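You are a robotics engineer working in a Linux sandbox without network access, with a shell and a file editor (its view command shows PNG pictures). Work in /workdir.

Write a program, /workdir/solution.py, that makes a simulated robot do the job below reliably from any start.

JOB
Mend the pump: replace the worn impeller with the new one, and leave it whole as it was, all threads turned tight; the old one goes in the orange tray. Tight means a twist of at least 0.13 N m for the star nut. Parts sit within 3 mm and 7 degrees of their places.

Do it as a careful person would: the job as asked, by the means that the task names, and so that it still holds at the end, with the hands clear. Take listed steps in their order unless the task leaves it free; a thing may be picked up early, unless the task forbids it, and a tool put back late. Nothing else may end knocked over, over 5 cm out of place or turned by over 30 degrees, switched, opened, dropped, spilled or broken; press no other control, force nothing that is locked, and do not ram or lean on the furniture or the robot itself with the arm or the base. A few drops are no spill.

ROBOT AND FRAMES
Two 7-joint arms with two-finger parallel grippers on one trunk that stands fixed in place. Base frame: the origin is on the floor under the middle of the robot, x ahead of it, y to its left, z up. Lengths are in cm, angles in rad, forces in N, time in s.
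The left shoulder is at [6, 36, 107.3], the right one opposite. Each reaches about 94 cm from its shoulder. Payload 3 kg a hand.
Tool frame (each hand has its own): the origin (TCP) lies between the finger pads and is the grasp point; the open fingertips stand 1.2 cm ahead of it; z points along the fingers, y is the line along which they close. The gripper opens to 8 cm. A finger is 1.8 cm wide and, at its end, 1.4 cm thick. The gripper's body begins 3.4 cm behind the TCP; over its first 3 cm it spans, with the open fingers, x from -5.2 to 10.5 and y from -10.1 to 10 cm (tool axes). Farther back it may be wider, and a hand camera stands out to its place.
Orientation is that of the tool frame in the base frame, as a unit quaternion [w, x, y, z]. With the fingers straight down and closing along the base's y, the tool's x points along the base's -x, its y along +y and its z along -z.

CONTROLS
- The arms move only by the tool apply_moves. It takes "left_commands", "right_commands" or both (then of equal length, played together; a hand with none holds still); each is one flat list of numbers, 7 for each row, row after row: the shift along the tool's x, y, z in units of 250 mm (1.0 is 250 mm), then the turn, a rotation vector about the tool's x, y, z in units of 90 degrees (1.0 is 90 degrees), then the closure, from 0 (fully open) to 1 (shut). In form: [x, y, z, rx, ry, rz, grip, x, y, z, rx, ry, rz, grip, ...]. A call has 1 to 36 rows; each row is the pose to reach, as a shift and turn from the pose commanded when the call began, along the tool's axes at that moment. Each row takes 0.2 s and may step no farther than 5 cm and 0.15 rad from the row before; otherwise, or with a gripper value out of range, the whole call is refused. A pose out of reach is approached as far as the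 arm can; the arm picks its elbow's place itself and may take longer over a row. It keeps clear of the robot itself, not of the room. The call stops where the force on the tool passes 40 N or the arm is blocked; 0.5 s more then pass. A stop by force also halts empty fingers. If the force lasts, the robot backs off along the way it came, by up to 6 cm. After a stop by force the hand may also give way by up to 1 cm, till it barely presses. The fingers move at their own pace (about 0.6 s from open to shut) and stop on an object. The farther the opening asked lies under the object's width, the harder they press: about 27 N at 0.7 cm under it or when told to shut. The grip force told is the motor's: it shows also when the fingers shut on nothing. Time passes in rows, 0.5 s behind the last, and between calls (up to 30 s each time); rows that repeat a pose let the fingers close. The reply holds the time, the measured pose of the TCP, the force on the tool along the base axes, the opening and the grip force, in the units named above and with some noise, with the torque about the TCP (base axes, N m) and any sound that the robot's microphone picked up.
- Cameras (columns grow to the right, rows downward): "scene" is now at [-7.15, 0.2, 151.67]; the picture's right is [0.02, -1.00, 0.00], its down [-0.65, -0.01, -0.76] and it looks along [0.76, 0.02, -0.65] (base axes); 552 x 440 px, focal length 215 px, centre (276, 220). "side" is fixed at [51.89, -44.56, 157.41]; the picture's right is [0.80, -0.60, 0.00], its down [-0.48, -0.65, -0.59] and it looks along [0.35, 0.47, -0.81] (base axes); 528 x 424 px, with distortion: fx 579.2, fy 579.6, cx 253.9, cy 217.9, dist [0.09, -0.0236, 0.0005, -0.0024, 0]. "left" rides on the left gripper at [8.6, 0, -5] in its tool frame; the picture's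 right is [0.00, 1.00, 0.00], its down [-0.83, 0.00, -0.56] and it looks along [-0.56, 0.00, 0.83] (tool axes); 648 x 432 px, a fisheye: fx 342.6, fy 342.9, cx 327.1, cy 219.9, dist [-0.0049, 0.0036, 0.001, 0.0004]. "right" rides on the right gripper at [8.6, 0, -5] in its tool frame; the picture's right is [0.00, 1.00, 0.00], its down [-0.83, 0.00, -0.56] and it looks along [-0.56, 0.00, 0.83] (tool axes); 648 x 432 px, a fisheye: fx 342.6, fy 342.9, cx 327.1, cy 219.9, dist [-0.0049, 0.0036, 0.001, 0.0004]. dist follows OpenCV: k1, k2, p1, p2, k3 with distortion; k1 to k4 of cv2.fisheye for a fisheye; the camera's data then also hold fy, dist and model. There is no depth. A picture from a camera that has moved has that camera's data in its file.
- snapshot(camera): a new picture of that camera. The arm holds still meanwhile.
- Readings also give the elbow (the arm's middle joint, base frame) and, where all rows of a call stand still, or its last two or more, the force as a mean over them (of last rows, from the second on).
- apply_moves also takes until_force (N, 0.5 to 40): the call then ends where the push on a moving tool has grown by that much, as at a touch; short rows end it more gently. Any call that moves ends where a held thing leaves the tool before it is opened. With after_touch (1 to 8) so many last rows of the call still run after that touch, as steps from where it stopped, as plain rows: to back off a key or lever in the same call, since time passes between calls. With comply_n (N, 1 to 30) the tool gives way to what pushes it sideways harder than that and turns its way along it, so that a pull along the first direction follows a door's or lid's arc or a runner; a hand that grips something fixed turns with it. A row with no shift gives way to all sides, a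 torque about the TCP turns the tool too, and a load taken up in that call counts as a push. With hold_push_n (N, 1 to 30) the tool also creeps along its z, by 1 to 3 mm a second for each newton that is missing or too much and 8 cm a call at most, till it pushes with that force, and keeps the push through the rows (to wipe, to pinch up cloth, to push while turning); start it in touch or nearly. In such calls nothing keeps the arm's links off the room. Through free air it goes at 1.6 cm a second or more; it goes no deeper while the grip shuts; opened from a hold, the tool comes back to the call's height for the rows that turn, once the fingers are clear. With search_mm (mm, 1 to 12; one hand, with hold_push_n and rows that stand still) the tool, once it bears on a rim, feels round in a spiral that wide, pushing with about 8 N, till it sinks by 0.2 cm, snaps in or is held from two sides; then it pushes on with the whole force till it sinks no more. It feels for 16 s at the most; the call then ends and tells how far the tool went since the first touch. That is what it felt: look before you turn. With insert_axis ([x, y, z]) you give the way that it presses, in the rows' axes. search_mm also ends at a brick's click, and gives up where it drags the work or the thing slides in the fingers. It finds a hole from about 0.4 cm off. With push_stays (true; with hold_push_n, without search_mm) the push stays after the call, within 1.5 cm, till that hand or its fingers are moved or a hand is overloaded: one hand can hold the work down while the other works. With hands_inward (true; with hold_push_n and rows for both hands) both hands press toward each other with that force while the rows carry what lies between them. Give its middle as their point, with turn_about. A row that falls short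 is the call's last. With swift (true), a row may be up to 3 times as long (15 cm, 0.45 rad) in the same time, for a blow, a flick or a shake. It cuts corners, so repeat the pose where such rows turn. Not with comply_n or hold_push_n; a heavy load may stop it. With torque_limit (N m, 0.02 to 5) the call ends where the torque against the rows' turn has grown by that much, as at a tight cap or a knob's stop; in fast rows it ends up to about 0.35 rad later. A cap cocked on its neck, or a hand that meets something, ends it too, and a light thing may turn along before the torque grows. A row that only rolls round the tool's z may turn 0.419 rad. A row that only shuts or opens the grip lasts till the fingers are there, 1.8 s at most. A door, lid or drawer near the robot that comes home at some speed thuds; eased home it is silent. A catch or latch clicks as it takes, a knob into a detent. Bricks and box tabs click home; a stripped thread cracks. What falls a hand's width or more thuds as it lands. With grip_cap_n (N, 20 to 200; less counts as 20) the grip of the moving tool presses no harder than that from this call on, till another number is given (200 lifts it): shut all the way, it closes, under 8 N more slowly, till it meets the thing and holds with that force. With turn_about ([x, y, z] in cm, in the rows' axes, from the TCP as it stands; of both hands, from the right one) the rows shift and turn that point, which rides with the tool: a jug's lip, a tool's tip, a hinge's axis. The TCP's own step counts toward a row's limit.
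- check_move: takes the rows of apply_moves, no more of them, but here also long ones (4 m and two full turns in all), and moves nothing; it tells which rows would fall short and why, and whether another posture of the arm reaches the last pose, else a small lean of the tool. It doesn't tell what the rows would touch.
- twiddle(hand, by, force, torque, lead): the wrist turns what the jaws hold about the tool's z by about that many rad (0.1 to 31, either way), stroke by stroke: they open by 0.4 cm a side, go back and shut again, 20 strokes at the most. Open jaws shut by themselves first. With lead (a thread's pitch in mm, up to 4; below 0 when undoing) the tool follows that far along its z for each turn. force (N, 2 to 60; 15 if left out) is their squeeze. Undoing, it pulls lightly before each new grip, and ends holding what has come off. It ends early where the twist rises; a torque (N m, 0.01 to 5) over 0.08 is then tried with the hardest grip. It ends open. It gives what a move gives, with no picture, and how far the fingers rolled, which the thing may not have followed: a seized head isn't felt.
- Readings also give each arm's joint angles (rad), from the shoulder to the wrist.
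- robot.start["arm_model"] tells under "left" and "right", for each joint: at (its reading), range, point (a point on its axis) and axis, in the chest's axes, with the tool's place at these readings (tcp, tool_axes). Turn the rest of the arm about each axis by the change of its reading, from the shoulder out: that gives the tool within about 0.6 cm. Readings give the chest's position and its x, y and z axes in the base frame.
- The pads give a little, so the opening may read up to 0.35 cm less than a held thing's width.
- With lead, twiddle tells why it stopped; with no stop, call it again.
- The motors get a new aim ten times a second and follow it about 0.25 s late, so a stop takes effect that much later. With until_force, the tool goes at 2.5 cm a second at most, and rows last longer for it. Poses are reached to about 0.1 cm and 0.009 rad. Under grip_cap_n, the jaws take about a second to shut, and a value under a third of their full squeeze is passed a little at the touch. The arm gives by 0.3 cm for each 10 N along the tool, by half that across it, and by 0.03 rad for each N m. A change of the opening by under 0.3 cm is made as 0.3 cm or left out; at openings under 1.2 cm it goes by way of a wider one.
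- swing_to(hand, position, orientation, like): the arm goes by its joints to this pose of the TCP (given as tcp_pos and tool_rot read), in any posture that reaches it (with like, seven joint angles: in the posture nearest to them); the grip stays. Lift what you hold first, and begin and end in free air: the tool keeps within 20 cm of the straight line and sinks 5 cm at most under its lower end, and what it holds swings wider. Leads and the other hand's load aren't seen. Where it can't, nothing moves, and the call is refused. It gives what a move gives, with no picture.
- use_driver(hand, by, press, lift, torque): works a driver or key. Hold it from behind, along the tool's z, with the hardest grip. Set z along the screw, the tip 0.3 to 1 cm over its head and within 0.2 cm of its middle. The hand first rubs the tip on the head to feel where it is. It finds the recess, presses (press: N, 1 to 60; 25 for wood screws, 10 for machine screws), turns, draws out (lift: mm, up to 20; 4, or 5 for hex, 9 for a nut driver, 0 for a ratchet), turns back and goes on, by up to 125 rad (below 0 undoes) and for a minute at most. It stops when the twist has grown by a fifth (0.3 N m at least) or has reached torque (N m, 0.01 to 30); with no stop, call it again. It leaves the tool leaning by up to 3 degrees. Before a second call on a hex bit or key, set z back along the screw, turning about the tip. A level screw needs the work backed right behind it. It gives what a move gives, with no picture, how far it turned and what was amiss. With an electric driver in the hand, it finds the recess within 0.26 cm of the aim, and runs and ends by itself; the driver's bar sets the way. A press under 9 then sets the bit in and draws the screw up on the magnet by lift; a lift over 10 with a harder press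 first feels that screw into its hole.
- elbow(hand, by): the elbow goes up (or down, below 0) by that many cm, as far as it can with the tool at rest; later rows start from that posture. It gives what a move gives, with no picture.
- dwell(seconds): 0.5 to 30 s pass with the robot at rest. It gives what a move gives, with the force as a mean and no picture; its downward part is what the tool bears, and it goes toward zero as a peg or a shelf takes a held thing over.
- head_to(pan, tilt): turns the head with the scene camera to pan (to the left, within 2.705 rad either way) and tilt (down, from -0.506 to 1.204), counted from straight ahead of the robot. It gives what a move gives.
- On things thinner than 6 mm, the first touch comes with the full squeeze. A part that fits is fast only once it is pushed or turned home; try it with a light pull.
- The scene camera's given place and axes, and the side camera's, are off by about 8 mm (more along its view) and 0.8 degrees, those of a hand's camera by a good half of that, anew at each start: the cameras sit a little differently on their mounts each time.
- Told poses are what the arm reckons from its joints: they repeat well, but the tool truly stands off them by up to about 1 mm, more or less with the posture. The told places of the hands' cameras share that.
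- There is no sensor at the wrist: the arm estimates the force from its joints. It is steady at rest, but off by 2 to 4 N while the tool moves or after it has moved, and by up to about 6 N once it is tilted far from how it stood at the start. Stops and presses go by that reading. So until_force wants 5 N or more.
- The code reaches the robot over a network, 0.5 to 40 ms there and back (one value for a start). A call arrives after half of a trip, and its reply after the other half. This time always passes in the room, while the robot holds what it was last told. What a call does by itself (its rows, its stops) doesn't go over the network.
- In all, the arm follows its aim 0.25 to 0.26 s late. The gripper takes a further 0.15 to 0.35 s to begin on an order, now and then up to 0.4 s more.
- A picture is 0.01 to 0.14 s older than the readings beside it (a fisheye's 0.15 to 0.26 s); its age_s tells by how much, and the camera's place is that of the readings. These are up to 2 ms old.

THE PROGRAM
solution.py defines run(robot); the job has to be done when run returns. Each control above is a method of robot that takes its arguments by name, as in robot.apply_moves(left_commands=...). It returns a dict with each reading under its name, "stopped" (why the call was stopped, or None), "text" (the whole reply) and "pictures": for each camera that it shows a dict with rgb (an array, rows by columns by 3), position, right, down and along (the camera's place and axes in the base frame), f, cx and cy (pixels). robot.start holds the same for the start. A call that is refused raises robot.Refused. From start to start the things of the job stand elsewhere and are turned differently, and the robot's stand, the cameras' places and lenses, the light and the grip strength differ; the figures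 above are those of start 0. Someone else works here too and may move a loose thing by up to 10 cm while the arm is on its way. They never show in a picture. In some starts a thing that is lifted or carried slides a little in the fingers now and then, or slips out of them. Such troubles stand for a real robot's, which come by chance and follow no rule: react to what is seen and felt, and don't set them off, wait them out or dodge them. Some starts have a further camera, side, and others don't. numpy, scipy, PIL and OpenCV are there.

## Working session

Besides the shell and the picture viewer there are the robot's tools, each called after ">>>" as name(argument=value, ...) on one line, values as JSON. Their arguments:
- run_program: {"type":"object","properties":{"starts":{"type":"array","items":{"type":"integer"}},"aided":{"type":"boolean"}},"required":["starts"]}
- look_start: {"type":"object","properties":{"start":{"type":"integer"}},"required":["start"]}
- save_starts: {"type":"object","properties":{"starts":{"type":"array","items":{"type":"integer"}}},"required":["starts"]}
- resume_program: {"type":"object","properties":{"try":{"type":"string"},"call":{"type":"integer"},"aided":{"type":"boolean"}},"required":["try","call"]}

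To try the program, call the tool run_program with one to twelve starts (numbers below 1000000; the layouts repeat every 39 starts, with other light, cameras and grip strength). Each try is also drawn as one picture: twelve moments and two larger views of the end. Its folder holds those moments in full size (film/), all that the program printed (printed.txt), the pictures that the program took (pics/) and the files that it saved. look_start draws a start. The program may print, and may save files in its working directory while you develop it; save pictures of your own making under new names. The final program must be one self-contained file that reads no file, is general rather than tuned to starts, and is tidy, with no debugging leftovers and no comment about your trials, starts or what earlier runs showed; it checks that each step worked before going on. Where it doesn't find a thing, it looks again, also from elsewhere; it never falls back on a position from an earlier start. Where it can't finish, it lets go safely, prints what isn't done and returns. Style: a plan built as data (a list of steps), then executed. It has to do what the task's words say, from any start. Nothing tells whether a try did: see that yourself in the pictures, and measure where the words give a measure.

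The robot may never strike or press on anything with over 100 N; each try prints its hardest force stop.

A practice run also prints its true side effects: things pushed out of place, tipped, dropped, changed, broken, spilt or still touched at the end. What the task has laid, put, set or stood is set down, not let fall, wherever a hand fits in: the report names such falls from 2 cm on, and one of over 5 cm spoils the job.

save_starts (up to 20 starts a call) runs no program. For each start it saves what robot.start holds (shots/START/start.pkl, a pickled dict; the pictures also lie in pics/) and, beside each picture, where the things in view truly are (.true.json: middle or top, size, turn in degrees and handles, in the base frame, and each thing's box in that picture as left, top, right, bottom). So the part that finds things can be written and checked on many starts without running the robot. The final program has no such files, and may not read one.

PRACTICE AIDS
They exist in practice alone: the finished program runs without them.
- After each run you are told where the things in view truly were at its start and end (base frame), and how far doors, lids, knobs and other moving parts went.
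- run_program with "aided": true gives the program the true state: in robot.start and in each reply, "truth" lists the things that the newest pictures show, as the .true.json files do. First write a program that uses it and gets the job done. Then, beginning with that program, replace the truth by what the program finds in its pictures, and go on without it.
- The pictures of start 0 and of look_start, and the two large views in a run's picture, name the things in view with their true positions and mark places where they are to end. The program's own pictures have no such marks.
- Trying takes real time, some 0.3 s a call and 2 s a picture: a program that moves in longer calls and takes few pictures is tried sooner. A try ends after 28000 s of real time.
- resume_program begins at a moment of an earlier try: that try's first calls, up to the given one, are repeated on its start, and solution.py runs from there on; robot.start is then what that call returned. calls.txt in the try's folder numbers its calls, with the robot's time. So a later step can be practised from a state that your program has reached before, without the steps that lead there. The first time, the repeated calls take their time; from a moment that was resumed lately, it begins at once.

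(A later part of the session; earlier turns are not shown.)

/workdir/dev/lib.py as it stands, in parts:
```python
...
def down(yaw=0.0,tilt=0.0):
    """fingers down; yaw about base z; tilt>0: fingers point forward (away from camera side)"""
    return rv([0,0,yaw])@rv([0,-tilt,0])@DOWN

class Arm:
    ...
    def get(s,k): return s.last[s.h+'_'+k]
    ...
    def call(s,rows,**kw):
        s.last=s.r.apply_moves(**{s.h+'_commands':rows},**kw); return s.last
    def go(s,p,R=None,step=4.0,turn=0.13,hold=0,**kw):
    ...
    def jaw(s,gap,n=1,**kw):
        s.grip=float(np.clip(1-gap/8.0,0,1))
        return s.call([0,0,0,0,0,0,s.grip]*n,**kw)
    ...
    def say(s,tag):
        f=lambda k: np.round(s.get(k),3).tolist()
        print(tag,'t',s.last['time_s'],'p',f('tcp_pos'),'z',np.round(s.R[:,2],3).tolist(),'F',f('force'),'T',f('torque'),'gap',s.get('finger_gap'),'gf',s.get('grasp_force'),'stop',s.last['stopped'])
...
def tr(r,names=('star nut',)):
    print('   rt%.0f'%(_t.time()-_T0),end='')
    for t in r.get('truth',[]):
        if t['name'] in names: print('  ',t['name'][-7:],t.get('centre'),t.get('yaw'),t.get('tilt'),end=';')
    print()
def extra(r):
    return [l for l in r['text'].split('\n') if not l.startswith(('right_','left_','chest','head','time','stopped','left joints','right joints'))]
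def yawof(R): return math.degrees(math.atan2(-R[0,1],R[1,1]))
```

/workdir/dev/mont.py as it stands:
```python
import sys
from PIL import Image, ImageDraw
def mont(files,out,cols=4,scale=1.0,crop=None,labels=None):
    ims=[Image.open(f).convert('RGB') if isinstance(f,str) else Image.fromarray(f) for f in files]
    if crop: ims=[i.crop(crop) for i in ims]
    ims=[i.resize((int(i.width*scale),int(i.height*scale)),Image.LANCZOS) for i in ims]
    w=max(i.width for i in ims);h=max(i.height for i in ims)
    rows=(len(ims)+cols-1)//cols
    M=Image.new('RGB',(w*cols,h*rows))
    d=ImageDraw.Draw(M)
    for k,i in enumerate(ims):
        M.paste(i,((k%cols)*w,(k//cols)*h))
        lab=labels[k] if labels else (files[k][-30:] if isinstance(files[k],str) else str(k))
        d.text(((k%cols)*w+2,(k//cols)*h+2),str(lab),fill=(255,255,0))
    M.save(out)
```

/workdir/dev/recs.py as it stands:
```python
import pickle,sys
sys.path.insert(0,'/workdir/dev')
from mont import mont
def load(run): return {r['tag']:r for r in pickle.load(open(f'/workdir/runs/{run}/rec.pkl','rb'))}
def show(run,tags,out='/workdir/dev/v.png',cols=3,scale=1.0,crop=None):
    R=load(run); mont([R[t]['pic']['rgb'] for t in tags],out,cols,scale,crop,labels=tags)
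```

```bash
cd /workdir; cat > dev/e9.py <<'EOF'
d=math.radians
def run(robot):
    L=Arm(robot,'left'); rec=[]
    c=np.array([77.04,15.98])
    def snap(tag,cam=None):
        p=L.snap(cam); rec.append(dict(tag=tag,pic=p,p=L.p,R=L.R,gap=L.get('finger_gap'),truth=L.shot['truth'],q=L.get('joint angles')))
        pickle.dump(rec,open('rec.pkl','wb'))
    L.last=robot.dwell(seconds=0.5); L.grip=0
    N=('pump housing','drain pump motor','impeller keeper','new impeller')
    def pick(xy,z,gap,tag,yaw=0):
        L.go([L.p[0],L.p[1],90],down(0)); L.grip=1-gap/8
        L.go([xy[0],xy[1],90],down(yaw)); L.go([xy[0],xy[1],z+4],hold=1); snap(tag+' above'); L.go([xy[0],xy[1],z],step=1,hold=1); L.jaw(0); L.say('grip'); snap(tag+' held')
        L.go(L.p+[0,0,1],step=0.5); L.go([L.p[0],L.p[1],90],step=2)
    def tol(p0,ztop,zin,offs,tag,f=6):
        for o in offs:
            q=p0+np.array(o)
            L.go([L.p[0],L.p[1],ztop],step=0.5); L.go([q[0],q[1],ztop],down(0),hold=1); L.go([q[0],q[1],ztop],down(0),hold=1)
            L.go([q[0],q[1],zin],step=0.2,until_force=f); L.say('%s off %s'%(tag,o)); print(extra(L.last)); tr(L.last,N)
        L.go([L.p[0],L.p[1],ztop],step=0.5)
    def search(push,mm,tag):
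        L.call([0,0,0,0,0,0,L.grip]*2,hold_push_n=push,search_mm=mm); L.say(tag+' search'); print(extra(L.last)); tr(L.last,N)
    # impeller
    pick([67.6,-1.9],77.6,3.0,'new')
    L.go([c[0],c[1],90]); L.go([c[0],c[1],85.3],down(0),step=1,hold=1); snap('new over')
    tol(c,85.2,83.8,[(0,0),(0.05,0),(0.1,0),(0.15,0),(0.2,0),(-0.05,0),(-0.1,0),(-0.15,0),(0,0.1),(0,-0.1),(0,0.15),(0,-0.15)],'imp')
    L.go([c[0]+0.25,c[1],85.0],down(0),hold=1); search(6,5,'imp'); snap('new in')
    L.go(L.p+[0,0,-3],step=0.25,until_force=6); L.say('seat'); tr(L.last,N)
    L.jaw(3.0); L.go(L.p+[0,0,5]); snap('new on'); tr(L.shot,N)
    # keeper
    pick([66.1,29.0],76.55,2.6,'keeper')
    L.go([c[0],c[1],90]); L.go([c[0],c[1],84.2],down(0),step=1,hold=1); snap('keeper over')
    tol(c,84.1,83.45,[(0,0),(0.1,0),(0.15,0),(0.2,0),(-0.1,0),(-0.15,0),(0,0.1),(0,-0.1)],'keep',5)
    L.go([c[0],c[1],84.0],down(0),hold=1)
    for f in (5,10,15,20):
        L.go([c[0],c[1],82.0],step=0.1,until_force=f); L.say('push %d'%f); print(extra(L.last)); tr(L.last,N)
        if L.get('force')[2]>22: break
    snap('keeper in'); L.go(L.p+[0,0,0.3]); L.say('relax'); tr(L.last,N)
    L.jaw(2.6); L.go(L.p+[0,0,5]); snap('keeper on'); tr(L.shot,N)
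    # housing
    pick([78.0,37.0],79.2,4.2,'housing')
    L.go([c[0],c[1],90]); L.go([c[0],c[1],87.8],down(0),step=1,hold=1); snap('housing over')
    tol(c,87.7,86.4,[(0,0),(0.05,0),(0.1,0),(0.15,0),(0.2,0),(-0.1,0),(-0.15,0),(0,0.1),(0,-0.1),(0,0.15),(0,-0.15)],'hous')
    for a in (1,2,3,-1,-2,-3):
        L.go([L.p[0],L.p[1],87.7],step=0.5); L.go([c[0],c[1],87.7],down(d(a)),hold=1); L.go([c[0],c[1],86.4],step=0.2,until_force=6); L.say('hous yaw %d'%a); tr(L.last,N)
    L.go([L.p[0],L.p[1],87.7],step=0.5); L.go([c[0],c[1],87.7],down(0),hold=1); L.go([c[0],c[1],83.2],step=0.2,until_force=6); L.say('hous seat'); print(extra(L.last)); tr(L.last,N); snap('housing in')
    L.jaw(4.2); L.go(L.p+[0,0,5]); snap('housing on'); tr(L.shot,N)
EOF
cat dev/lib.py dev/e9.py > solution.py; python -c "import ast;ast.parse(open('solution.py').read())"
```

```text
(no output)
```

>>> resume_program(try="012_start1", call=195, aided=true)

```text
start 1: the program ran to its end; ended at 669 s after 206 calls; force stops 1, the hardest at 40 N; side effects: none; picture: runs/013_start1/film.png
truly, at the start (base frame, cm): new impeller middle [67.6, -1.9, 76.1], turned 120.0 degrees; pump housing middle [76.5, 16.0, 82.0], turned -90.0 degrees; impeller keeper middle [77.0, 16.0, 82.4], turned -90.0 degrees; star nut middle [81.2, 16.0, 83.1], turned -90.0 degrees; star nut middle [74.6, 19.4, 83.1], turned -90.0 degrees; star nut middle [74.6, 12.5, 83.1], turned -90.0 degrees; pump scrap top [83.2, 3.1, 75.5], turned -97.0 degrees; drain pump motor middle [77.1, 16.0, 79.2], turned -90.0 degrees
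truly, at the end (base frame, cm): new impeller middle [77.0, 16.0, 80.7], turned 116.0 degrees; pump housing middle [76.5, 16.0, 82.0], turned -90.0 degrees; impeller keeper middle [77.0, 16.0, 82.4], turned -109.0 degrees; star nut middle [66.1, 43.0, 75.8], turned 55.0 degrees; star nut middle [65.9, 38.5, 75.8], turned 88.0 degrees; star nut middle [66.1, 34.0, 75.8], turned 153.0 degrees; worn impeller middle [74.4, 29.1, 76.1], turned -89.0 degrees; pump scrap top [83.2, 3.1, 75.5], turned -97.0 degrees; drain pump motor middle [77.1, 16.0, 79.2], turned -90.0 degrees; pump job board middle [74.5, 16.0, 75.5], turned -90.0 degrees; orange tray middle [83.2, 3.1, 76.3], turned -97.0 degrees; drain pump leaflet middle [105.6, 16.2, 87.3], turned -92.0 degrees
 16.0, 79.2] -90.0 0;
hous yaw 3 t 653.9 p [77.12, 15.93, 87.35] z [-0.008, -0.002, -1.0] F [-1.2, 2.5, -1.0] T [-0.34, -0.1, 0.07] gap 2.95 gf 38.9 stop stopped in row 6 (left hand): the force on the tool changed by as much as was asked; the commanded pose now lies on the row's line, as far along as the tool got
   rt1437   mpeller [77.0, 16.0, 80.7] 116.0 0;   housing [76.7, 15.9, 85.6] -87.0 1;    keeper [77.0, 16.0, 82.4] -109.0 0;   p motor [77.1, 16.0, 79.2] -90.0 0;
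hous yaw -1 t 657.2 p [77.01, 15.96, 87.21] z [0.004, 0.002, -1.0] F [-2.2, 1.3, -1.2] T [0.02, -0.12, 0.21] gap 2.95 gf 39.0 stop stopped in row 6 (left hand): the force on the tool changed by as much as was asked; the commanded pose now lies on the row's line, as far along as the tool got
   rt1444   mpeller [77.0, 16.0, 80.7] 116.0 0;   housing [76.6, 16.0, 85.5] -90.0 0;    keeper [77.0, 16.0, 82.4] -109.0 0;   p motor [77.1, 16.0, 79.2] -90.0 0;
hous yaw -2 t 660.5 p [76.99, 15.97, 87.25] z [0.002, 0.006, -1.0] F [-0.4, 1.4, 1.2] T [-0.01, -0.04, 0.17] gap 2.95 gf 38.5 stop stopped in row 5 (left hand): the force on the tool changed by as much as was asked; the commanded pose now lies on the row's line, as far along as the tool got
   rt1453   mpeller [77.0, 16.0, 80.7] 116.0 0;   housing [76.6, 16.0, 85.5] -91.0 0;    keeper [77.0, 16.0, 82.4] -109.0 0;   p motor [77.1, 16.0, 79.2] -90.0 0;
hous yaw -3 t 663.8 p [76.97, 15.98, 87.35] z [0.002, -0.006, -1.0] F [-2.4, -1.3, 0.9] T [0.19, -0.18, 0.13] gap 2.95 gf 38.9 stop stopped in row 5 (left hand): the force on the tool changed by as much as was asked; the commanded pose now lies on the row's line, as far along as the tool got
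   rt1460   mpeller [77.0, 16.0, 80.7] 116.0 0;   housing [76.5, 16.0, 85.6] -92.0 0;    keeper [77.0, 16.0, 82.4] -109.0 0;   p motor [77.1, 16.0, 79.2] -90.0 0;
hous seat t 667.1 p [77.07, 15.96, 87.21] z [0.002, 0.002, -1.0] F [-2.6, -0.3, 1.7] T [0.16, -0.18, 0.0] gap 2.95 gf 39.3 stop stopped in row 6 (left hand): the force on the tool changed by as much as was asked; the commanded pose now lies on the row's line, as far along as the tool got
['stops so far: 1, the hardest at 40 N']
   rt1468   mpeller [77.0, 16.0, 80.7] 116.0 0;   housing [76.6, 16.0, 85.5] -90.0 0;    keeper [77.0, 16.0, 82.4] -109.0 0;   p motor [77.1, 16.0, 79.2] -90.0 0;
   rt1475   mpeller [77.0, 16.0, 80.7] 116.0 0;   housing [76.5, 16.0, 82.0] -90.0 0;    keeper [77.0, 16.0, 82.4] -109.0 0;   p motor [77.1, 16.0, 79.2] -90.0 0;
```

```bash
cd /workdir; cut -c1-330 runs/013_start1/printed.txt | grep -v "^\[\]" | sed 's/stopped in row \([0-9]*\) (left hand): the force on the tool changed.*/TOUCH/; s/ z \[[^]]*\]//; s/; *p motor/; M/' | head -150
```

```text
grip t 442.2 p [67.58, -1.84, 77.69] F [-2.6, 0.6, 2.6] T [-0.05, -0.35, 0.02] gap 1.61 gf 39.0 stop None
imp off (0, 0) t 453.0 p [77.03, 15.95, 83.83] F [-2.7, -0.8, 1.6] T [0.02, -0.3, 0.14] gap 1.61 gf 39.2 stop None
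['stops so far: 1, the hardest at 40 N']
   rt979   mpeller [77.1, 16.0, 82.3] 120.0 2;   housing [77.5, 37.0, 77.4] -90.0 0;    keeper [66.1, 29.0, 75.8] -90.0 0; M [77.1, 16.0, 79.2] -90.0 0;
imp off (0.05, 0) t 458.0 p [77.08, 15.92, 83.86] F [-5.2, -1.1, 2.1] T [0.18, -0.17, -0.02] gap 1.61 gf 39.5 stop None
['stops so far: 1, the hardest at 40 N']
   rt991   mpeller [77.1, 16.0, 82.4] 120.0 2;   housing [77.5, 37.0, 77.4] -90.0 0;    keeper [66.1, 29.0, 75.8] -90.0 0; M [77.1, 16.0, 79.2] -90.0 0;
imp off (0.1, 0) t 462.8 p [77.1, 15.92, 84.61] F [-2.7, -0.9, -0.3] T [0.12, -0.45, 0.0] gap 1.58 gf 39.2 stop TOUCH
['stops so far: 1, the hardest at 40 N']
   rt1002   mpeller [77.1, 16.0, 83.1] 119.0 3;   housing [77.5, 37.0, 77.4] -90.0 0;    keeper [66.1, 29.0, 75.8] -90.0 0; M [77.1, 16.0, 79.2] -90.0 0;
imp off (0.15, 0) t 467.4 p [77.18, 15.95, 84.63] F [-1.5, 0.3, -0.4] T [-0.06, -0.28, -0.02] gap 1.58 gf 39.0 stop TOUCH
['stops so far: 1, the hardest at 40 N']
   rt1012   mpeller [77.2, 16.0, 83.1] 118.0 4;   housing [77.5, 37.0, 77.4] -90.0 0;    keeper [66.1, 29.0, 75.8] -90.0 0; M [77.1, 16.0, 79.2] -90.0 0;
imp off (0.2, 0) t 471.8 p [77.25, 15.96, 84.67] F [-2.4, 0.5, -0.9] T [-0.19, -0.15, 0.0] gap 1.58 gf 39.0 stop TOUCH
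['stops so far: 1, the hardest at 40 N']
   rt1021   mpeller [77.2, 16.0, 83.2] 118.0 4;   housing [77.5, 37.0, 77.4] -90.0 0;    keeper [66.1, 29.0, 75.8] -90.0 0; M [77.1, 16.0, 79.2] -90.0 0;
imp off (-0.05, 0) t 476.8 p [77.06, 15.95, 83.81] F [0.6, 0.2, 1.0] T [-0.16, -0.28, -0.02] gap 1.58 gf 39.4 stop None
['stops so far: 1, the hardest at 40 N']
   rt1033   mpeller [77.1, 16.0, 82.3] 118.0 4;   housing [77.5, 37.0, 77.4] -90.0 0;    keeper [66.1, 29.0, 75.8] -90.0 0; M [77.1, 16.0, 79.2] -90.0 0;
imp off (-0.1, 0) t 481.7 p [77.02, 15.94, 83.88] F [0.5, 0.0, 2.1] T [0.02, -0.48, 0.24] gap 1.58 gf 39.2 stop None
['stops so far: 1, the hardest at 40 N']
   rt1045   mpeller [77.0, 16.0, 82.4] 118.0 3;   housing [77.5, 37.0, 77.4] -90.0 0;    keeper [66.1, 29.0, 75.8] -90.0 0; M [77.1, 16.0, 79.2] -90.0 0;
imp off (-0.15, 0) t 487.1 p [76.98, 16.0, 83.91] F [-1.1, -1.7, 2.6] T [0.16, -0.32, 0.19] gap 1.58 gf 38.9 stop TOUCH
['stops so far: 1, the hardest at 40 N']
   rt1059   mpeller [77.0, 16.0, 82.4] 118.0 2;   housing [77.5, 37.0, 77.4] -90.0 0;    keeper [66.1, 29.0, 75.8] -90.0 0; M [77.1, 16.0, 79.2] -90.0 0;
imp off (0, 0.1) t 491.9 p [77.06, 15.99, 84.61] F [-1.2, -0.3, 0.9] T [0.04, -0.2, 0.11] gap 1.58 gf 39.4 stop TOUCH
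['stops so far: 1, the hardest at 40 N']
   rt1071   mpeller [77.1, 16.0, 83.1] 118.0 2;   housing [77.5, 37.0, 77.4] -90.0 0;    keeper [66.1, 29.0, 75.8] -90.0 0; M [77.1, 16.0, 79.2] -90.0 0;
imp off (0, -0.1) t 496.8 p [77.03, 15.92, 83.8] F [-1.0, 0.7, 0.3] T [-0.11, -0.13, 0.12] gap 1.58 gf 38.9 stop None
['stops so far: 1, the hardest at 40 N']
   rt1082   mpeller [77.0, 16.0, 82.3] 118.0 3;   housing [77.5, 37.0, 77.4] -90.0 0;    keeper [66.1, 29.0, 75.8] -90.0 0; M [77.1, 16.0, 79.2] -90.0 0;
imp off (0, 0.15) t 501.6 p [77.09, 16.08, 84.69] F [-1.5, 0.9, 2.5] T [-0.13, -0.11, -0.01] gap 1.58 gf 39.3 stop TOUCH
['stops so far: 1, the hardest at 40 N']
   rt1092   mpeller [77.1, 16.1, 83.2] 118.0 3;   housing [77.5, 37.0, 77.4] -90.0 0;    keeper [66.1, 29.0, 75.8] -90.0 0; M [77.1, 16.0, 79.2] -90.0 0;
imp off (0, -0.15) t 506.3 p [77.06, 15.9, 84.64] F [-1.2, -0.3, 0.6] T [0.07, -0.19, 0.1] gap 1.58 gf 39.5 stop TOUCH
['stops so far: 1, the hardest at 40 N']
   rt1102   mpeller [77.1, 15.9, 83.1] 118.0 2;   housing [77.5, 37.0, 77.4] -90.0 0;    keeper [66.1, 29.0, 75.8] -90.0 0; M [77.1, 16.0, 79.2] -90.0 0;
imp search t 514.0 p [77.0, 15.99, 82.18] F [-1.1, -0.1, 5.0] T [0.21, -0.14, 0.23] gap 1.56 gf 39.5 stop stopped in row 2 (left hand): it sank and bears again, or is held from two sides; the commanded pose is now the measured one
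['the left tool went since the first touch: [-0.24, 0.03, -2.53]', 'stops so far: 1, the hardest at 40 N']
   rt1125   mpeller [77.0, 16.0, 80.7] 116.0 0;   housing [77.5, 37.0, 77.4] -90.0 0;    keeper [66.1, 29.0, 75.8] -90.0 0; M [77.1, 16.0, 79.2] -90.0 0;
seat t 515.1 p [77.01, 15.98, 82.19] F [-1.0, -0.3, 4.5] T [0.22, -0.14, 0.23] gap 1.56 gf 39.2 stop TOUCH
   rt1131   mpeller [77.1, 16.0, 80.7] 116.0 0;   housing [77.5, 37.0, 77.4] -90.0 0;    keeper [66.1, 29.0, 75.8] -90.0 0; M [77.1, 16.0, 79.2] -90.0 0;
   rt1137   mpeller [77.1, 16.0, 80.7] 116.0 0;   housing [77.5, 37.0, 77.4] -90.0 0;    keeper [66.1, 29.0, 75.8] -90.0 0; M [77.1, 16.0, 79.2] -90.0 0;
grip t 525.2 p [66.07, 29.07, 76.54] F [-1.3, -0.1, 1.5] T [0.04, -0.26, 0.13] gap 1.3 gf 39.2 stop None
keep off (0, 0) t 535.6 p [77.05, 15.95, 83.45] F [-2.2, 1.9, 0.8] T [-0.4, -0.08, -0.01] gap 1.28 gf 39.8 stop None
['stops so far: 1, the hardest at 40 N']
   rt1170   mpeller [77.1, 16.0, 80.7] 116.0 0;   housing [77.5, 37.0, 77.4] -90.0 0;    keeper [77.1, 16.0, 82.9] -114.0 0; M [77.1, 16.0, 79.2] -90.0 0;
keep off (0.1, 0) t 539.8 p [77.19, 16.01, 83.52] F [-1.3, 0.6, 4.5] T [-0.02, -0.05, 0.1] gap 1.28 gf 38.6 stop None
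['stops so far: 1, the hardest at 40 N']
   rt1180   mpeller [77.1, 16.0, 80.7] 116.0 0;   housing [77.5, 37.0, 77.4] -90.0 0;    keeper [77.2, 16.0, 83.0] -114.0 1; M [77.1, 16.0, 79.2] -90.0 0;
keep off (0.15, 0) t 544.0 p [77.2, 15.98, 83.53] F [-3.7, 0.5, 4.8] T [-0.01, -0.21, 0.04] gap 1.28 gf 38.9 stop None
['stops so far: 1, the hardest at 40 N']
   rt1189   mpeller [77.1, 16.0, 80.7] 116.0 0;   housing [77.5, 37.0, 77.4] -90.0 0;    keeper [77.2, 16.0, 83.0] -113.0 0; M [77.1, 16.0, 79.2] -90.0 0;
keep off (0.2, 0) t 548.5 p [77.21, 15.98, 83.56] F [-0.7, -0.4, 1.9] T [0.03, -0.03, 0.21] gap 1.28 gf 38.8 stop TOUCH
['stops so far: 1, the hardest at 40 N']
   rt1199   mpeller [77.1, 16.0, 80.7] 116.0 0;   housing [77.5, 37.0, 77.4] -90.0 0;    keeper [77.2, 16.0, 83.0] -113.0 0; M [77.1, 16.0, 79.2] -90.0 0;
keep off (-0.1, 0) t 552.9 p [76.93, 15.96, 83.49] F [-3.2, 0.6, 1.5] T [0.01, -0.27, 0.05] gap 1.28 gf 38.7 stop TOUCH
['stops so far: 1, the hardest at 40 N']
   rt1210   mpeller [77.1, 16.0, 80.7] 116.0 0;   housing [77.5, 37.0, 77.4] -90.0 0;    keeper [76.9, 16.0, 82.9] -113.0 0; M [77.1, 16.0, 79.2] -90.0 0;
keep off (-0.15, 0) t 557.1 p [76.93, 15.94, 83.47] F [-1.4, -0.8, 3.0] T [-0.02, -0.21, -0.09] gap 1.28 gf 39.4 stop None
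['stops so far: 1, the hardest at 40 N']
   rt1217   mpeller [77.1, 16.0, 80.7] 116.0 0;   housing [77.5, 37.0, 77.4] -90.0 0;    keeper [76.9, 16.0, 82.9] -113.0 0; M [77.1, 16.0, 79.2] -90.0 0;
keep off (0, 0.1) t 561.3 p [77.02, 16.06, 83.46] F [-1.5, -1.3, 1.0] T [-0.01, -0.18, 0.04] gap 1.28 gf 39.1 stop None
['stops so far: 1, the hardest at 40 N']
   rt1224   mpeller [77.1, 16.0, 80.7] 116.0 0;   housing [77.5, 37.0, 77.4] -90.0 0;    keeper [77.0, 16.1, 82.9] -113.0 0; M [77.1, 16.0, 79.2] -90.0 0;
keep off (0, -0.1) t 565.4 p [77.05, 15.89, 83.51] F [-1.7, 0.1, 0.5] T [-0.03, -0.11, 0.01] gap 1.28 gf 39.0 stop None
['stops so far: 1, the hardest at 40 N']
   rt1232   mpeller [77.1, 16.0, 80.7] 116.0 0;   housing [77.5, 37.0, 77.4] -90.0 0;    keeper [77.1, 15.9, 83.0] -113.0 0; M [77.1, 16.0, 79.2] -90.0 0;
push 5 t 569.7 p [77.07, 16.0, 83.38] F [-1.2, 0.0, 0.3] T [0.02, -0.04, 0.12] gap 1.28 gf 39.6 stop TOUCH
['stops so far: 1, the hardest at 40 N']
   rt1241   mpeller [77.1, 16.0, 80.7] 116.0 0;   housing [77.5, 37.0, 77.4] -90.0 0;    keeper [77.1, 16.0, 82.8] -113.0 0; M [77.1, 16.0, 79.2] -90.0 0;
push 10 t 572.2 p [77.06, 15.97, 83.14] F [-0.5, -0.8, 1.6] T [0.1, 0.0, 0.09] gap 1.28 gf 38.9 stop TOUCH
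['stops so far: 1, the hardest at 40 N']
   rt1248   mpeller [77.1, 16.0, 80.7] 116.0 0;   housing [77.5, 37.0, 77.4] -90.0 0;    keeper [77.1, 16.0, 82.5] -113.0 0; M [77.1, 16.0, 79.2] -90.0 0;
push 15 t 574.7 p [77.07, 15.97, 83.13] F [-0.5, -1.7, 1.8] T [0.16, -0.08, 0.06] gap 1.28 gf 38.8 stop TOUCH
['stops so far: 1, the hardest at 40 N']
   rt1256   mpeller [77.1, 16.0, 80.7] 116.0 0;   housing [77.5, 37.0, 77.4] -90.0 0;    keeper [77.1, 16.0, 82.5] -112.0 0; M [77.1, 16.0, 79.2] -90.0 0;
push 20 t 577.7 p [77.04, 15.99, 82.98] F [-0.5, -1.3, 1.1] T [0.15, -0.14, 0.0] gap 1.28 gf 38.6 stop TOUCH
['heard: snap', 'stops so far: 1, the hardest at 40 N']
   rt1268   mpeller [77.1, 16.0, 80.7] 116.0 0;   housing [77.5, 37.0, 77.4] -90.0 0;    keeper [77.0, 16.0, 82.4] -111.0 0; M [77.1, 16.0, 79.2] -90.0 0;
relax t 578.5 p [76.99, 15.99, 83.0] F [1.7, -2.5, -5.5] T [0.14, -0.2, 0.08] gap 1.28 gf 38.4 stop None
   rt1273   mpeller [77.0, 16.0, 80.7] 116.0 0;   housing [77.5, 37.0, 77.4] -90.0 0;    keeper [77.0, 16.0, 82.4] -110.0 1; M [77.1, 16.0, 79.2] -90.0 0;
   rt1281   mpeller [77.0, 16.0, 80.7] 116.0 0;   housing [77.5, 37.0, 77.4] -90.0 0;    keeper [77.0, 16.0, 82.4] -109.0 0; M [77.1, 16.0, 79.2] -90.0 0;
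grip t 588.1 p [77.96, 36.91, 79.19] F [-1.6, -0.5, -0.7] T [0.05, -0.11, 0.11] gap 2.95 gf 39.3 stop None
hous off (0, 0) t 598.1 p [77.01, 15.97, 87.19] F [-1.5, -0.7, -0.4] T [-0.01, -0.11, -0.04] gap 2.95 gf 38.7 stop TOUCH
['stops so far: 1, the hardest at 40 N']
   rt1316   mpeller [77.0, 16.0, 80.7] 116.0 0;   housing [76.6, 16.0, 85.5] -90.0 0;    keeper [77.0, 16.0, 82.4] -109.0 0; M [77.1, 16.0, 79.2] -90.0 0;
hous off (0.05, 0) t 602.5 p [77.1, 15.96, 87.28] F [-2.4, 1.6, -0.2] T [-0.01, -0.37, 0.02] gap 2.95 gf 39.0 stop TOUCH
['stops so far: 1, the hardest at 40 N']
   rt1326   mpeller [77.0, 16.0, 80.7] 116.0 0;   housing [76.7, 16.0, 85.5] -90.0 0;    keeper [77.0, 16.0, 82.4] -109.0 0; M [77.1, 16.0, 79.2] -90.0 0;
hous off (0.1, 0) t 606.7 p [77.14, 15.96, 87.3] F [-4.6, -0.5, 0.4] T [0.17, -0.28, 0.08] gap 2.95 gf 38.9 stop TOUCH
['stops so far: 1, the hardest at 40 N']
   rt1335   mpeller [77.0, 16.0, 80.7] 116.0 0;   housing [76.7, 16.0, 85.6] -90.0 0;    keeper [77.0, 16.0, 82.4] -109.0 0; M [77.1, 16.0, 79.2] -90.0 0;
hous off (0.15, 0) t 610.8 p [77.15, 15.97, 87.31] F [-1.6, 0.5, 0.8] T [-0.07, -0.11, 0.13] gap 2.95 gf 39.2 stop TOUCH
['stops so far: 1, the hardest at 40 N']
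   rt1344   mpeller [77.0, 16.0, 80.7] 116.0 0;   housing [76.7, 16.0, 85.6] -90.0 0;    keeper [77.0, 16.0, 82.4] -109.0 0; M [77.1, 16.0, 79.2] -90.0 0;
hous off (0.2, 0) t 615.0 p [77.16, 16.0, 87.3] F [-1.6, -0.4, 0.2] T [0.07, -0.17, 0.13] gap 2.95 gf 39.0 stop TOUCH
['stops so far: 1, the hardest at 40 N']
   rt1353   mpeller [77.0, 16.0, 80.7] 116.0 0;   housing [76.7, 16.0, 85.6] -90.0 0;    keeper [77.0, 16.0, 82.4] -109.0 0; M [77.1, 16.0, 79.2] -90.0 0;
hous off (-0.1, 0) t 619.6 p [76.93, 15.93, 86.44] F [-2.6, -0.1, -0.2] T [0.08, -0.27, -0.02] gap 2.95 gf 38.9 stop None
['stops so far: 1, the hardest at 40 N']
   rt1362   mpeller [77.0, 16.0, 80.7] 116.0 0;   housing [76.5, 15.9, 84.7] -90.0 0;    keeper [77.0, 16.0, 82.4] -109.0 0; M [77.1, 16.0, 79.2] -90.0 0;
hous off (-0.15, 0) t 624.8 p [76.95, 16.04, 86.32] F [-0.4, 0.1, 0.5] T [-0.1, 0.22, 0.18] gap 2.95 gf 38.7 stop None
['stops so far: 1, the hardest at 40 N']
   rt1373   mpeller [77.0, 16.0, 80.7] 116.0 0;   housing [76.5, 16.0, 84.6] -90.0 0;    keeper [77.0, 16.0, 82.4] -109.0 0; M [77.1, 16.0, 79.2] -90.0 0;
hous off (0, 0.1) t 629.4 p [77.0, 16.03, 87.21] F [-0.7, -0.1, -0.7] T [0.06, -0.13, 0.08] gap 2.95 gf 38.8 stop TOUCH
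['stops so far: 1, the hardest at 40 N']
   rt1384   mpeller [77.0, 16.0, 80.7] 116.0 0;   housing [76.6, 16.1, 85.5] -90.0 0;    keeper [77.0, 16.0, 82.4] -109.0 0; M [77.1, 16.0, 79.2] -90.0 0;
hous off (0, -0.1) t 633.6 p [77.05, 15.91, 87.25] F [-1.8, -0.5, 0.3] T [0.12, -0.13, 0.14] gap 2.95 gf 38.9 stop TOUCH
['stops so far: 1, the hardest at 40 N']
   rt1392   mpeller [77.0, 16.0, 80.7] 116.0 0;   housing [76.6, 15.9, 85.5] -90.0 0;    keeper [77.0, 16.0, 82.4] -109.0 0; M [77.1, 16.0, 79.2] -90.0 0;
hous off (0, 0.15) t 638.2 p [76.97, 16.05, 86.43] F [-2.8, -1.9, 0.3] T [0.04, -0.15, -0.07] gap 2.95 gf 39.3 stop None
['stops so far: 1, the hardest at 40 N']
   rt1402   mpeller [77.0, 16.0, 80.7] 116.0 0;   housing [76.5, 16.1, 84.7] -90.0 1;    keeper [77.0, 16.0, 82.4] -109.0 0; M [77.1, 16.0, 79.2] -90.0 0;
hous off (0, -0.15) t 642.8 p [77.01, 15.89, 87.21] F [-2.2, 2.8, 1.0] T [0.0, -0.13, 0.16] gap 2.95 gf 38.9 stop TOUCH
['stops so far: 1, the hardest at 40 N']
   rt1412   mpeller [77.0, 16.0, 80.7] 116.0 0;   housing [76.6, 15.9, 85.5] -90.0 0;    keeper [77.0, 16.0, 82.4] -109.0 0; M [77.1, 16.0, 79.2] -90.0 0;
hous yaw 1 t 646.9 p [77.02, 15.98, 87.19] F [-2.2, 1.3, -1.0] T [-0.21, -0.08, 0.15] gap 2.95 gf 39.4 stop TOUCH
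   rt1421   mpeller [77.0, 16.0, 80.7] 116.0 0;   housing [76.6, 16.0, 85.5] -89.0 0;    keeper [77.0, 16.0, 82.4] -109.0 0; M [77.1, 16.0, 79.2] -90.0 0;
hous yaw 2 t 650.5 p [76.98, 15.98, 87.26] F [-2.7, 2.1, 0.2] T [-0.08, -0.25, 0.03] gap 2.95 gf 39.0 stop TOUCH
   rt1429   mpeller [77.0, 16.0, 80.7] 116.0 0;   housing [76.5, 16.0, 85.5] -88.0 0;    keeper [77.0, 16.0, 82.4] -109.0 0; M [77.1, 16.0, 79.2] -90.0 0;
hous yaw 3 t 653.9 p [77.12, 15.93, 87.35] F [-1.2, 2.5, -1.0] T [-0.34, -0.1, 0.07] gap 2.95 gf 38.9 stop TOUCH
   rt1437   mpeller [77.0, 16.0, 80.7] 116.0 0;   housing [76.7, 15.9, 85.6] -87.0 1;    keeper [77.0, 16.0, 82.4] -109.0 0; M [77.1, 16.0, 79.2] -90.0 0;
hous yaw -1 t 657.2 p [77.01, 15.96, 87.21] F [-2.2, 1.3, -1.2] T [0.02, -0.12, 0.21] gap 2.95 gf 39.0 stop TOUCH
   rt1444   mpeller [77.0, 16.0, 80.7] 116.0 0;   housing [76.6, 16.0, 85.5] -90.0 0;    keeper [77.0, 16.0, 82.4] -109.0 0; M [77.1, 16.0, 79.2] -90.0 0;
hous yaw -2 t 660.5 p [76.99, 15.97, 87.25] F [-0.4, 1.4, 1.2] T [-0.01, -0.04, 0.17] gap 2.95 gf 38.5 stop TOUCH
   rt1453   mpeller [77.0, 16.0, 80.7] 116.0 0;   housing [76.6, 16.0, 85.5] -91.0 0;    keeper [77.0, 16.0, 82.4] -109.0 0; M [77.1, 16.0, 79.2] -90.0 0;
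hous yaw -3 t 663.8 p [76.97, 15.98, 87.35] F [-2.4, -1.3, 0.9] T [0.19, -0.18, 0.13] gap 2.95 gf 38.9 stop TOUCH
   rt1460   mpeller [77.0, 16.0, 80.7] 116.0 0;   housing [76.5, 16.0, 85.6] -92.0 0;    keeper [77.0, 16.0, 82.4] -109.0 0; M [77.1, 16.0, 79.2] -90.0 0;
hous seat t 667.1 p [77.07, 15.96, 87.21] F [-2.6, -0.3, 1.7] T [0.16, -0.18, 0.0] gap 2.95 gf 39.3 stop TOUCH
['stops so far: 1, the hardest at 40 N']
   rt1468   mpeller [77.0, 16.0, 80.7] 116.0 0;   housing [76.6, 16.0, 85.5] -90.0 0;    keeper [77.0, 16.0, 82.4] -109.0 0; M [77.1, 16.0, 79.2] -90.0 0;
   rt1475   mpeller [77.0, 16.0, 80.7] 116.0 0;   housing [76.5, 16.0, 82.0] -90.0 0;    keeper [77.0, 16.0, 82.4] -109.0 0; M [77.1, 16.0, 79.2] -90.0 0;
```

```bash
cd /workdir; python -c "
import sys; sys.path.insert(0,'dev')
from recs import *
R=load('013_start1'); print(list(R))
show('013_start1',['new held','new over','new in','new on','keeper over','keeper in','housing held','housing over','housing in'],cols=3)
"
```

```text
['new above', 'new held', 'new over', 'new in', 'new on', 'keeper above', 'keeper held', 'keeper over', 'keeper in', 'keeper on', 'housing above', 'housing held', 'housing over', 'housing in', 'housing on']
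```

View /workdir/dev/v.png

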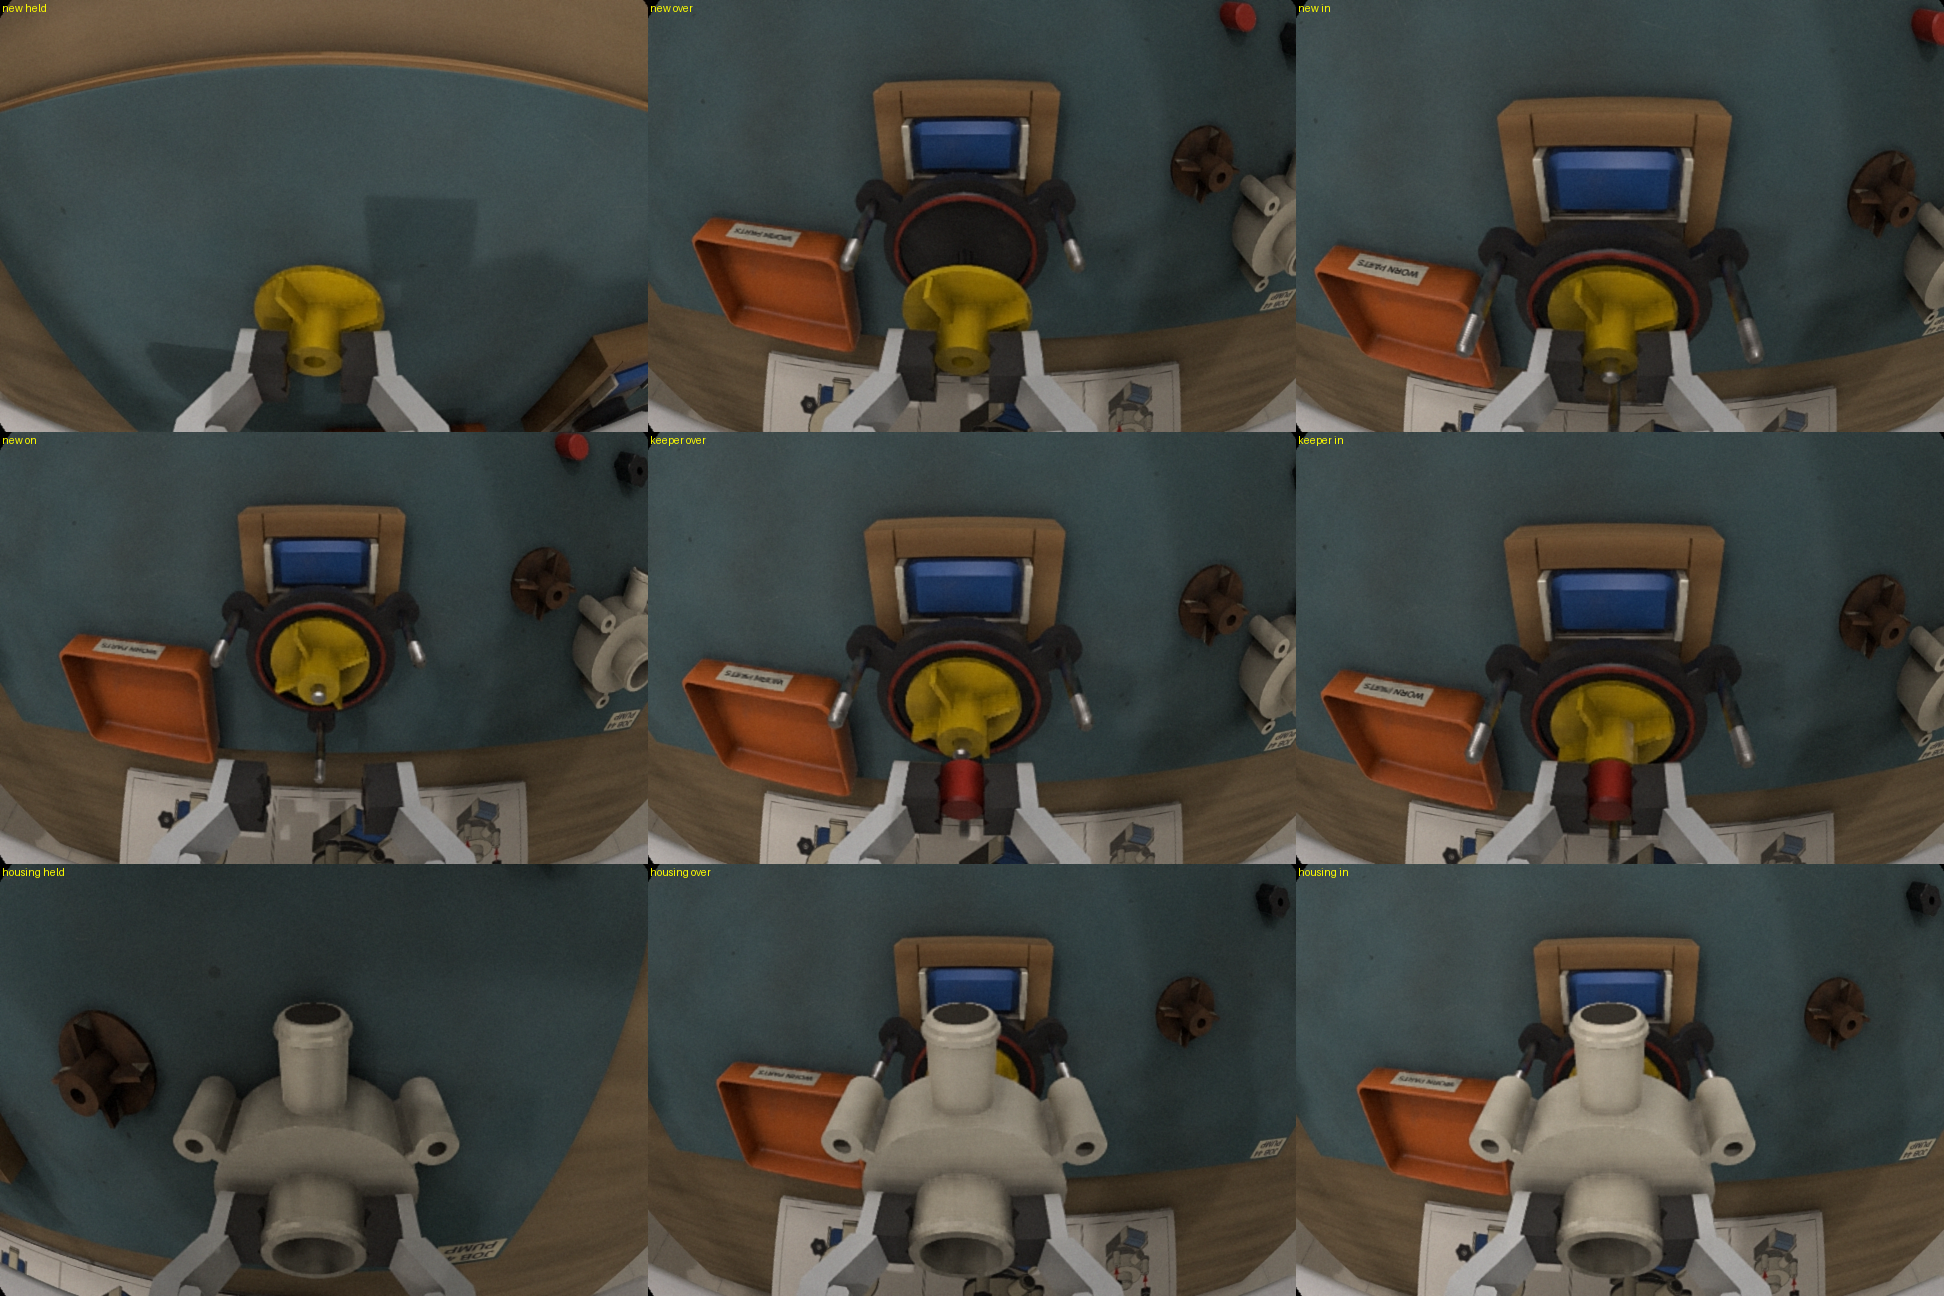

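```bash
cd /workdir; cat > dev/e10.py <<'EOF'
d=math.radians
def strokes(L,sweep,nrow,n,G,O,**kw):
    ax=L.R.T@np.array([0,0,1.])
    if abs(ax[2])>0.995: ax=np.array([0,0,-1.])
    def row(a,g): return [0,0,0]+list(map(float,ax*a/(np.pi/2)))+[g]
    rows=[]
    for s in range(n):
        rows+=row(0,G)
        for k in range(1,nrow+1): rows+=row(sweep*k/nrow,G)
        rows+=row(sweep,O)
        for k in range(nrow-1,-1,-1): rows+=row(sweep*k/nrow,O)
    L.grip=O
    return L.call(rows,**kw)
def run(robot):
    L=Arm(robot,'left'); rec=[]
    c=np.array([77.02,15.98])
    def snap(tag,cam=None):
        p=L.snap(cam); rec.append(dict(tag=tag,pic=p,p=L.p,R=L.R,gap=L.get('finger_gap'),truth=L.shot['truth'],q=L.get('joint angles')))
        pickle.dump(rec,open('rec.pkl','wb'))
    L.last=robot.dwell(seconds=0.5); L.grip=0
    N=('pump housing','drain pump motor','star nut')
    def pick(xy,z,gap,tag,yaw=0):
        L.go([L.p[0],L.p[1],90]); L.grip=1-gap/8
        L.go([xy[0],xy[1],90],down(yaw)); L.go([xy[0],xy[1],z+4],hold=1); snap(tag+' above'); L.go([xy[0],xy[1],z],step=1,hold=1); L.jaw(0); L.say('grip'); snap(tag+' held')
        L.go(L.p+[0,0,1],step=0.5); L.go([L.p[0],L.p[1],90],step=2)
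    def search(push,mm,tag):
        L.call([0,0,0,0,0,0,L.grip]*2,hold_push_n=push,search_mm=mm); L.say(tag+' search'); print(extra(L.last)); tr(L.last,N)
    pick([78.0,37.0],79.2,4.2,'housing')
    L.go([c[0],c[1],90]); L.go([c[0]+0.15,c[1]+0.1,87.6],down(0),step=1,hold=1); search(8,4,'hous')
    L.go(L.p+[0,0,-1],step=0.2,until_force=6); L.say('hous seat'); tr(L.last,N); snap('housing in')
    L.jaw(4.2); L.go(L.p+[0,0,5]); snap('housing on'); tr(L.shot,N)
    G=1-1.2/8; O=1-2.45/8
    for k,(ang,mid,src) in enumerate(((-125,-125,(66.1,34.0)),(125,-55,(65.9,38.5)),(0,0,(66.1,43.0)))):
        n=np.array([c[0]+4.2*math.cos(d(ang)),c[1]+4.2*math.sin(d(ang)),83.85]); sw=95.9; y0=d(mid+sw/2); Rm=down(y0)
        pick(src,76.55,2.8,'nut%d'%k)
        L.go([n[0],n[1],90],Rm); L.go(n+[0,0,1.4],Rm,step=1,hold=1); snap('nut%d over'%k)
        if k==0:
            for o in [(0,0),(0.1,0),(0.2,0),(-0.1,0),(-0.2,0),(0,0.1),(0,0.2),(0,-0.1),(0,-0.2)]:
                L.go([L.p[0],L.p[1],85.2],step=0.5); L.go([n[0]+o[0],n[1]+o[1],85.2],Rm,hold=1); L.go([n[0]+o[0],n[1]+o[1],85.2],Rm,hold=1)
                L.go(L.p+[0,0,-1.3],step=0.15,until_force=5); L.say('nut off %s'%(o,)); tr(L.last,N)
            L.go([L.p[0],L.p[1],85.2],step=0.5); L.go(n+[0,0,1.35],Rm,hold=1); L.go(n+[0,0,1.35],Rm,hold=1)
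        if k==1:
            L.go(n+[0.2,0.1,1.1],Rm,hold=1); search(5,4,'nut'); n[:2]=L.p[:2]
        else:
            L.go(L.p+[0,0,-1.3],step=0.15,until_force=5); L.say('nut touch'); tr(L.last,N)
        snap('nut%d set'%k)
        z0=L.p[2]
        for i in range(14):
            strokes(L,-d(sw),4,1 if i<3 else 3,G,O,torque_limit=0.3); L.say('strokes %d'%i); print(extra(L.last)); tr(L.last,N)
            if L.last['stopped']: break
            L.go([n[0],n[1],max(83.85,z0-0.06*max(0,i-1))],Rm)
        snap('nut%d tight'%k)
        for i in range(3):
            L.last=robot.dwell(seconds=1); L.say('dwell')
        L.jaw(2.45); 
        for i in range(2):
            L.last=robot.dwell(seconds=1); L.say('dwell open'); 
        tr(L.last,N)
        if k==1:
            for t in (0.15,0.25,0.4):
                L.go(n,down(d(mid+10)),hold=1); L.last=robot.twiddle(hand='left',by=0.5,force=20,torque=t,lead=0.8); L.say('twiddle %s'%t); print(extra(L.last)); tr(L.last,N)
        else:
            for t in ((0.2,0.3,0.45,0.7,1.0,2.0) if k==0 else (0.3,0.3,0.3,0.3)):
                L.go(n,down(d(mid+20)),hold=1); L.jaw(0); L.last=robot.dwell(seconds=1); L.say('before')
                L.go(n,down(d(mid-20)),turn=0.04,torque_limit=t); L.say('tq %s yaw %.1f'%(t,yawof(L.R)-mid-20)); print(extra(L.last)); tr(L.last,N)
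                L.last=robot.dwell(seconds=1); L.say('after'); L.jaw(2.45)
        L.go(L.p+[0,0,4]); snap('nut%d done'%k)
EOF
cat dev/lib.py dev/e10.py > solution.py; python -c "import ast;ast.parse(open('solution.py').read())"
```

```text
(no output)
```

>>> resume_program(try="012_start1", call=195, aided=true)

```text
start 1: the program ran to its end; ended at 971 s after 252 calls; force stops 0; side effects: none; picture: runs/014_start1/film.png
truly, at the start (base frame, cm): new impeller middle [67.6, -1.9, 76.1], turned 120.0 degrees; pump housing middle [76.5, 16.0, 82.0], turned -90.0 degrees; impeller keeper middle [77.0, 16.0, 82.4], turned -90.0 degrees; star nut middle [81.2, 16.0, 83.1], turned -90.0 degrees; star nut middle [74.6, 19.4, 83.1], turned -90.0 degrees; star nut middle [74.6, 12.5, 83.1], turned -90.0 degrees; pump scrap top [83.2, 3.1, 75.5], turned -97.0 degrees; drain pump motor middle [77.1, 16.0, 79.2], turned -90.0 degrees
truly, at the end (base frame, cm): new impeller middle [67.6, -1.9, 76.1], turned 120.0 degrees; pump housing middle [76.6, 16.0, 82.0], turned -90.0 degrees; impeller keeper middle [66.1, 29.0, 75.8], turned -90.0 degrees; star nut middle [81.2, 16.0, 83.1], turned -34.0 degrees; star nut middle [74.6, 19.4, 83.1], turned 52.0 degrees; star nut middle [74.6, 12.5, 83.1], turned 20.0 degrees; worn impeller middle [74.4, 29.1, 76.1], turned -89.0 degrees; pump scrap top [83.2, 3.1, 75.5], turned -97.0 degrees; drain pump motor middle [77.1, 16.0, 79.2], turned -90.0 degrees; pump job board middle [74.5, 16.0, 75.5], turned -90.0 degrees; orange tray middle [83.2, 3.1, 76.3], turned -97.0 degrees; drain pump leaflet middle [105.6, 16.2, 87.3], turned -92.0 degrees
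0;   tar nut [81.2, 16.0, 83.1] -35.0 0;   tar nut [74.6, 19.4, 83.1] 52.0 0;   tar nut [74.6, 12.5, 83.1] 20.0 0;   p motor [77.1, 16.0, 79.2] -90.0 0;
after t 946.2 p [81.23, 15.96, 83.84] z [0.001, -0.004, -1.0] F [-2.9, 1.9, -0.2] T [0.22, -0.29, 0.13] gap 2.0 gf 39.6 stop None
before t 951.3 p [81.28, 15.99, 83.85] z [0.001, 0.006, -1.0] F [0.6, -1.0, -0.3] T [0.17, -0.04, -0.03] gap 2.0 gf 39.1 stop None
tq 0.3 yaw -3.2 t 952.4 p [81.21, 15.93, 83.86] z [0.002, -0.002, -1.0] F [-2.2, 2.0, 1.8] T [-0.34, 0.13, -0.05] gap 2.0 gf 38.7 stop stopped in row 3 (left hand): the torque grew by the amount asked; the commanded pose is now the measured one
['stops so far: 1, the hardest at 40 N']
   rt1233   housing [76.5, 15.9, 82.0] -90.0 0;   tar nut [81.2, 15.9, 83.1] -35.0 0;   tar nut [74.6, 19.4, 83.1] 52.0 0;   tar nut [74.6, 12.5, 83.1] 20.0 0;   p motor [77.1, 15.9, 79.2] -90.0 0;
after t 953.9 p [81.21, 15.93, 83.86] z [0.002, -0.002, -1.0] F [-2.6, 2.3, 1.3] T [-0.32, 0.13, 0.0] gap 2.0 gf 39.2 stop None
before t 959.0 p [81.22, 15.94, 83.87] z [0.002, -0.002, -1.0] F [-0.7, -0.2, 1.3] T [-0.08, -0.14, 0.0] gap 2.0 gf 38.9 stop None
tq 0.3 yaw -4.6 t 960.2 p [81.23, 15.94, 83.87] z [0.002, 0.0, -1.0] F [-0.1, 0.7, 0.2] T [-0.05, 0.06, -0.09] gap 2.0 gf 38.9 stop stopped in row 3 (left hand): the torque grew by the amount asked; the commanded pose is now the measured one
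['stops so far: 1, the hardest at 40 N']
   rt1251   housing [76.5, 15.9, 82.0] -90.0 0;   tar nut [81.2, 15.9, 83.1] -35.0 0;   tar nut [74.6, 19.4, 83.1] 52.0 0;   tar nut [74.6, 12.5, 83.1] 20.0 0;   p motor [77.1, 15.9, 79.2] -90.0 0;
after t 961.8 p [81.23, 15.94, 83.87] z [0.002, 0.0, -1.0] F [-0.5, 1.3, 0.2] T [-0.07, 0.07, 0.0] gap 2.0 gf 39.0 stop None
before t 967.0 p [81.24, 15.96, 83.86] z [0.002, 0.0, -1.0] F [-0.4, 1.3, 0.8] T [-0.27, -0.08, 0.09] gap 2.0 gf 39.2 stop None
tq 0.3 yaw -1.2 t 968.0 p [81.25, 15.96, 83.86] z [0.002, 0.0, -1.0] F [-1.4, 1.2, 1.7] T [-0.28, -0.24, -0.24] gap 2.0 gf 39.3 stop stopped in row 3 (left hand): the torque grew by the amount asked; the commanded pose is now the measured one
['stops so far: 1, the hardest at 40 N']
   rt1271   housing [76.5, 16.0, 82.0] -90.0 0;   tar nut [81.2, 16.0, 83.1] -35.0 0;   tar nut [74.6, 19.4, 83.1] 52.0 0;   tar nut [74.6, 12.5, 83.1] 20.0 0;   p motor [77.1, 16.0, 79.2] -90.0 0;
after t 969.5 p [81.25, 15.97, 83.86] z [0.002, 0.0, -1.0] F [-1.2, 2.3, 1.2] T [-0.2, -0.27, -0.11] gap 2.0 gf 39.1 stop None
```

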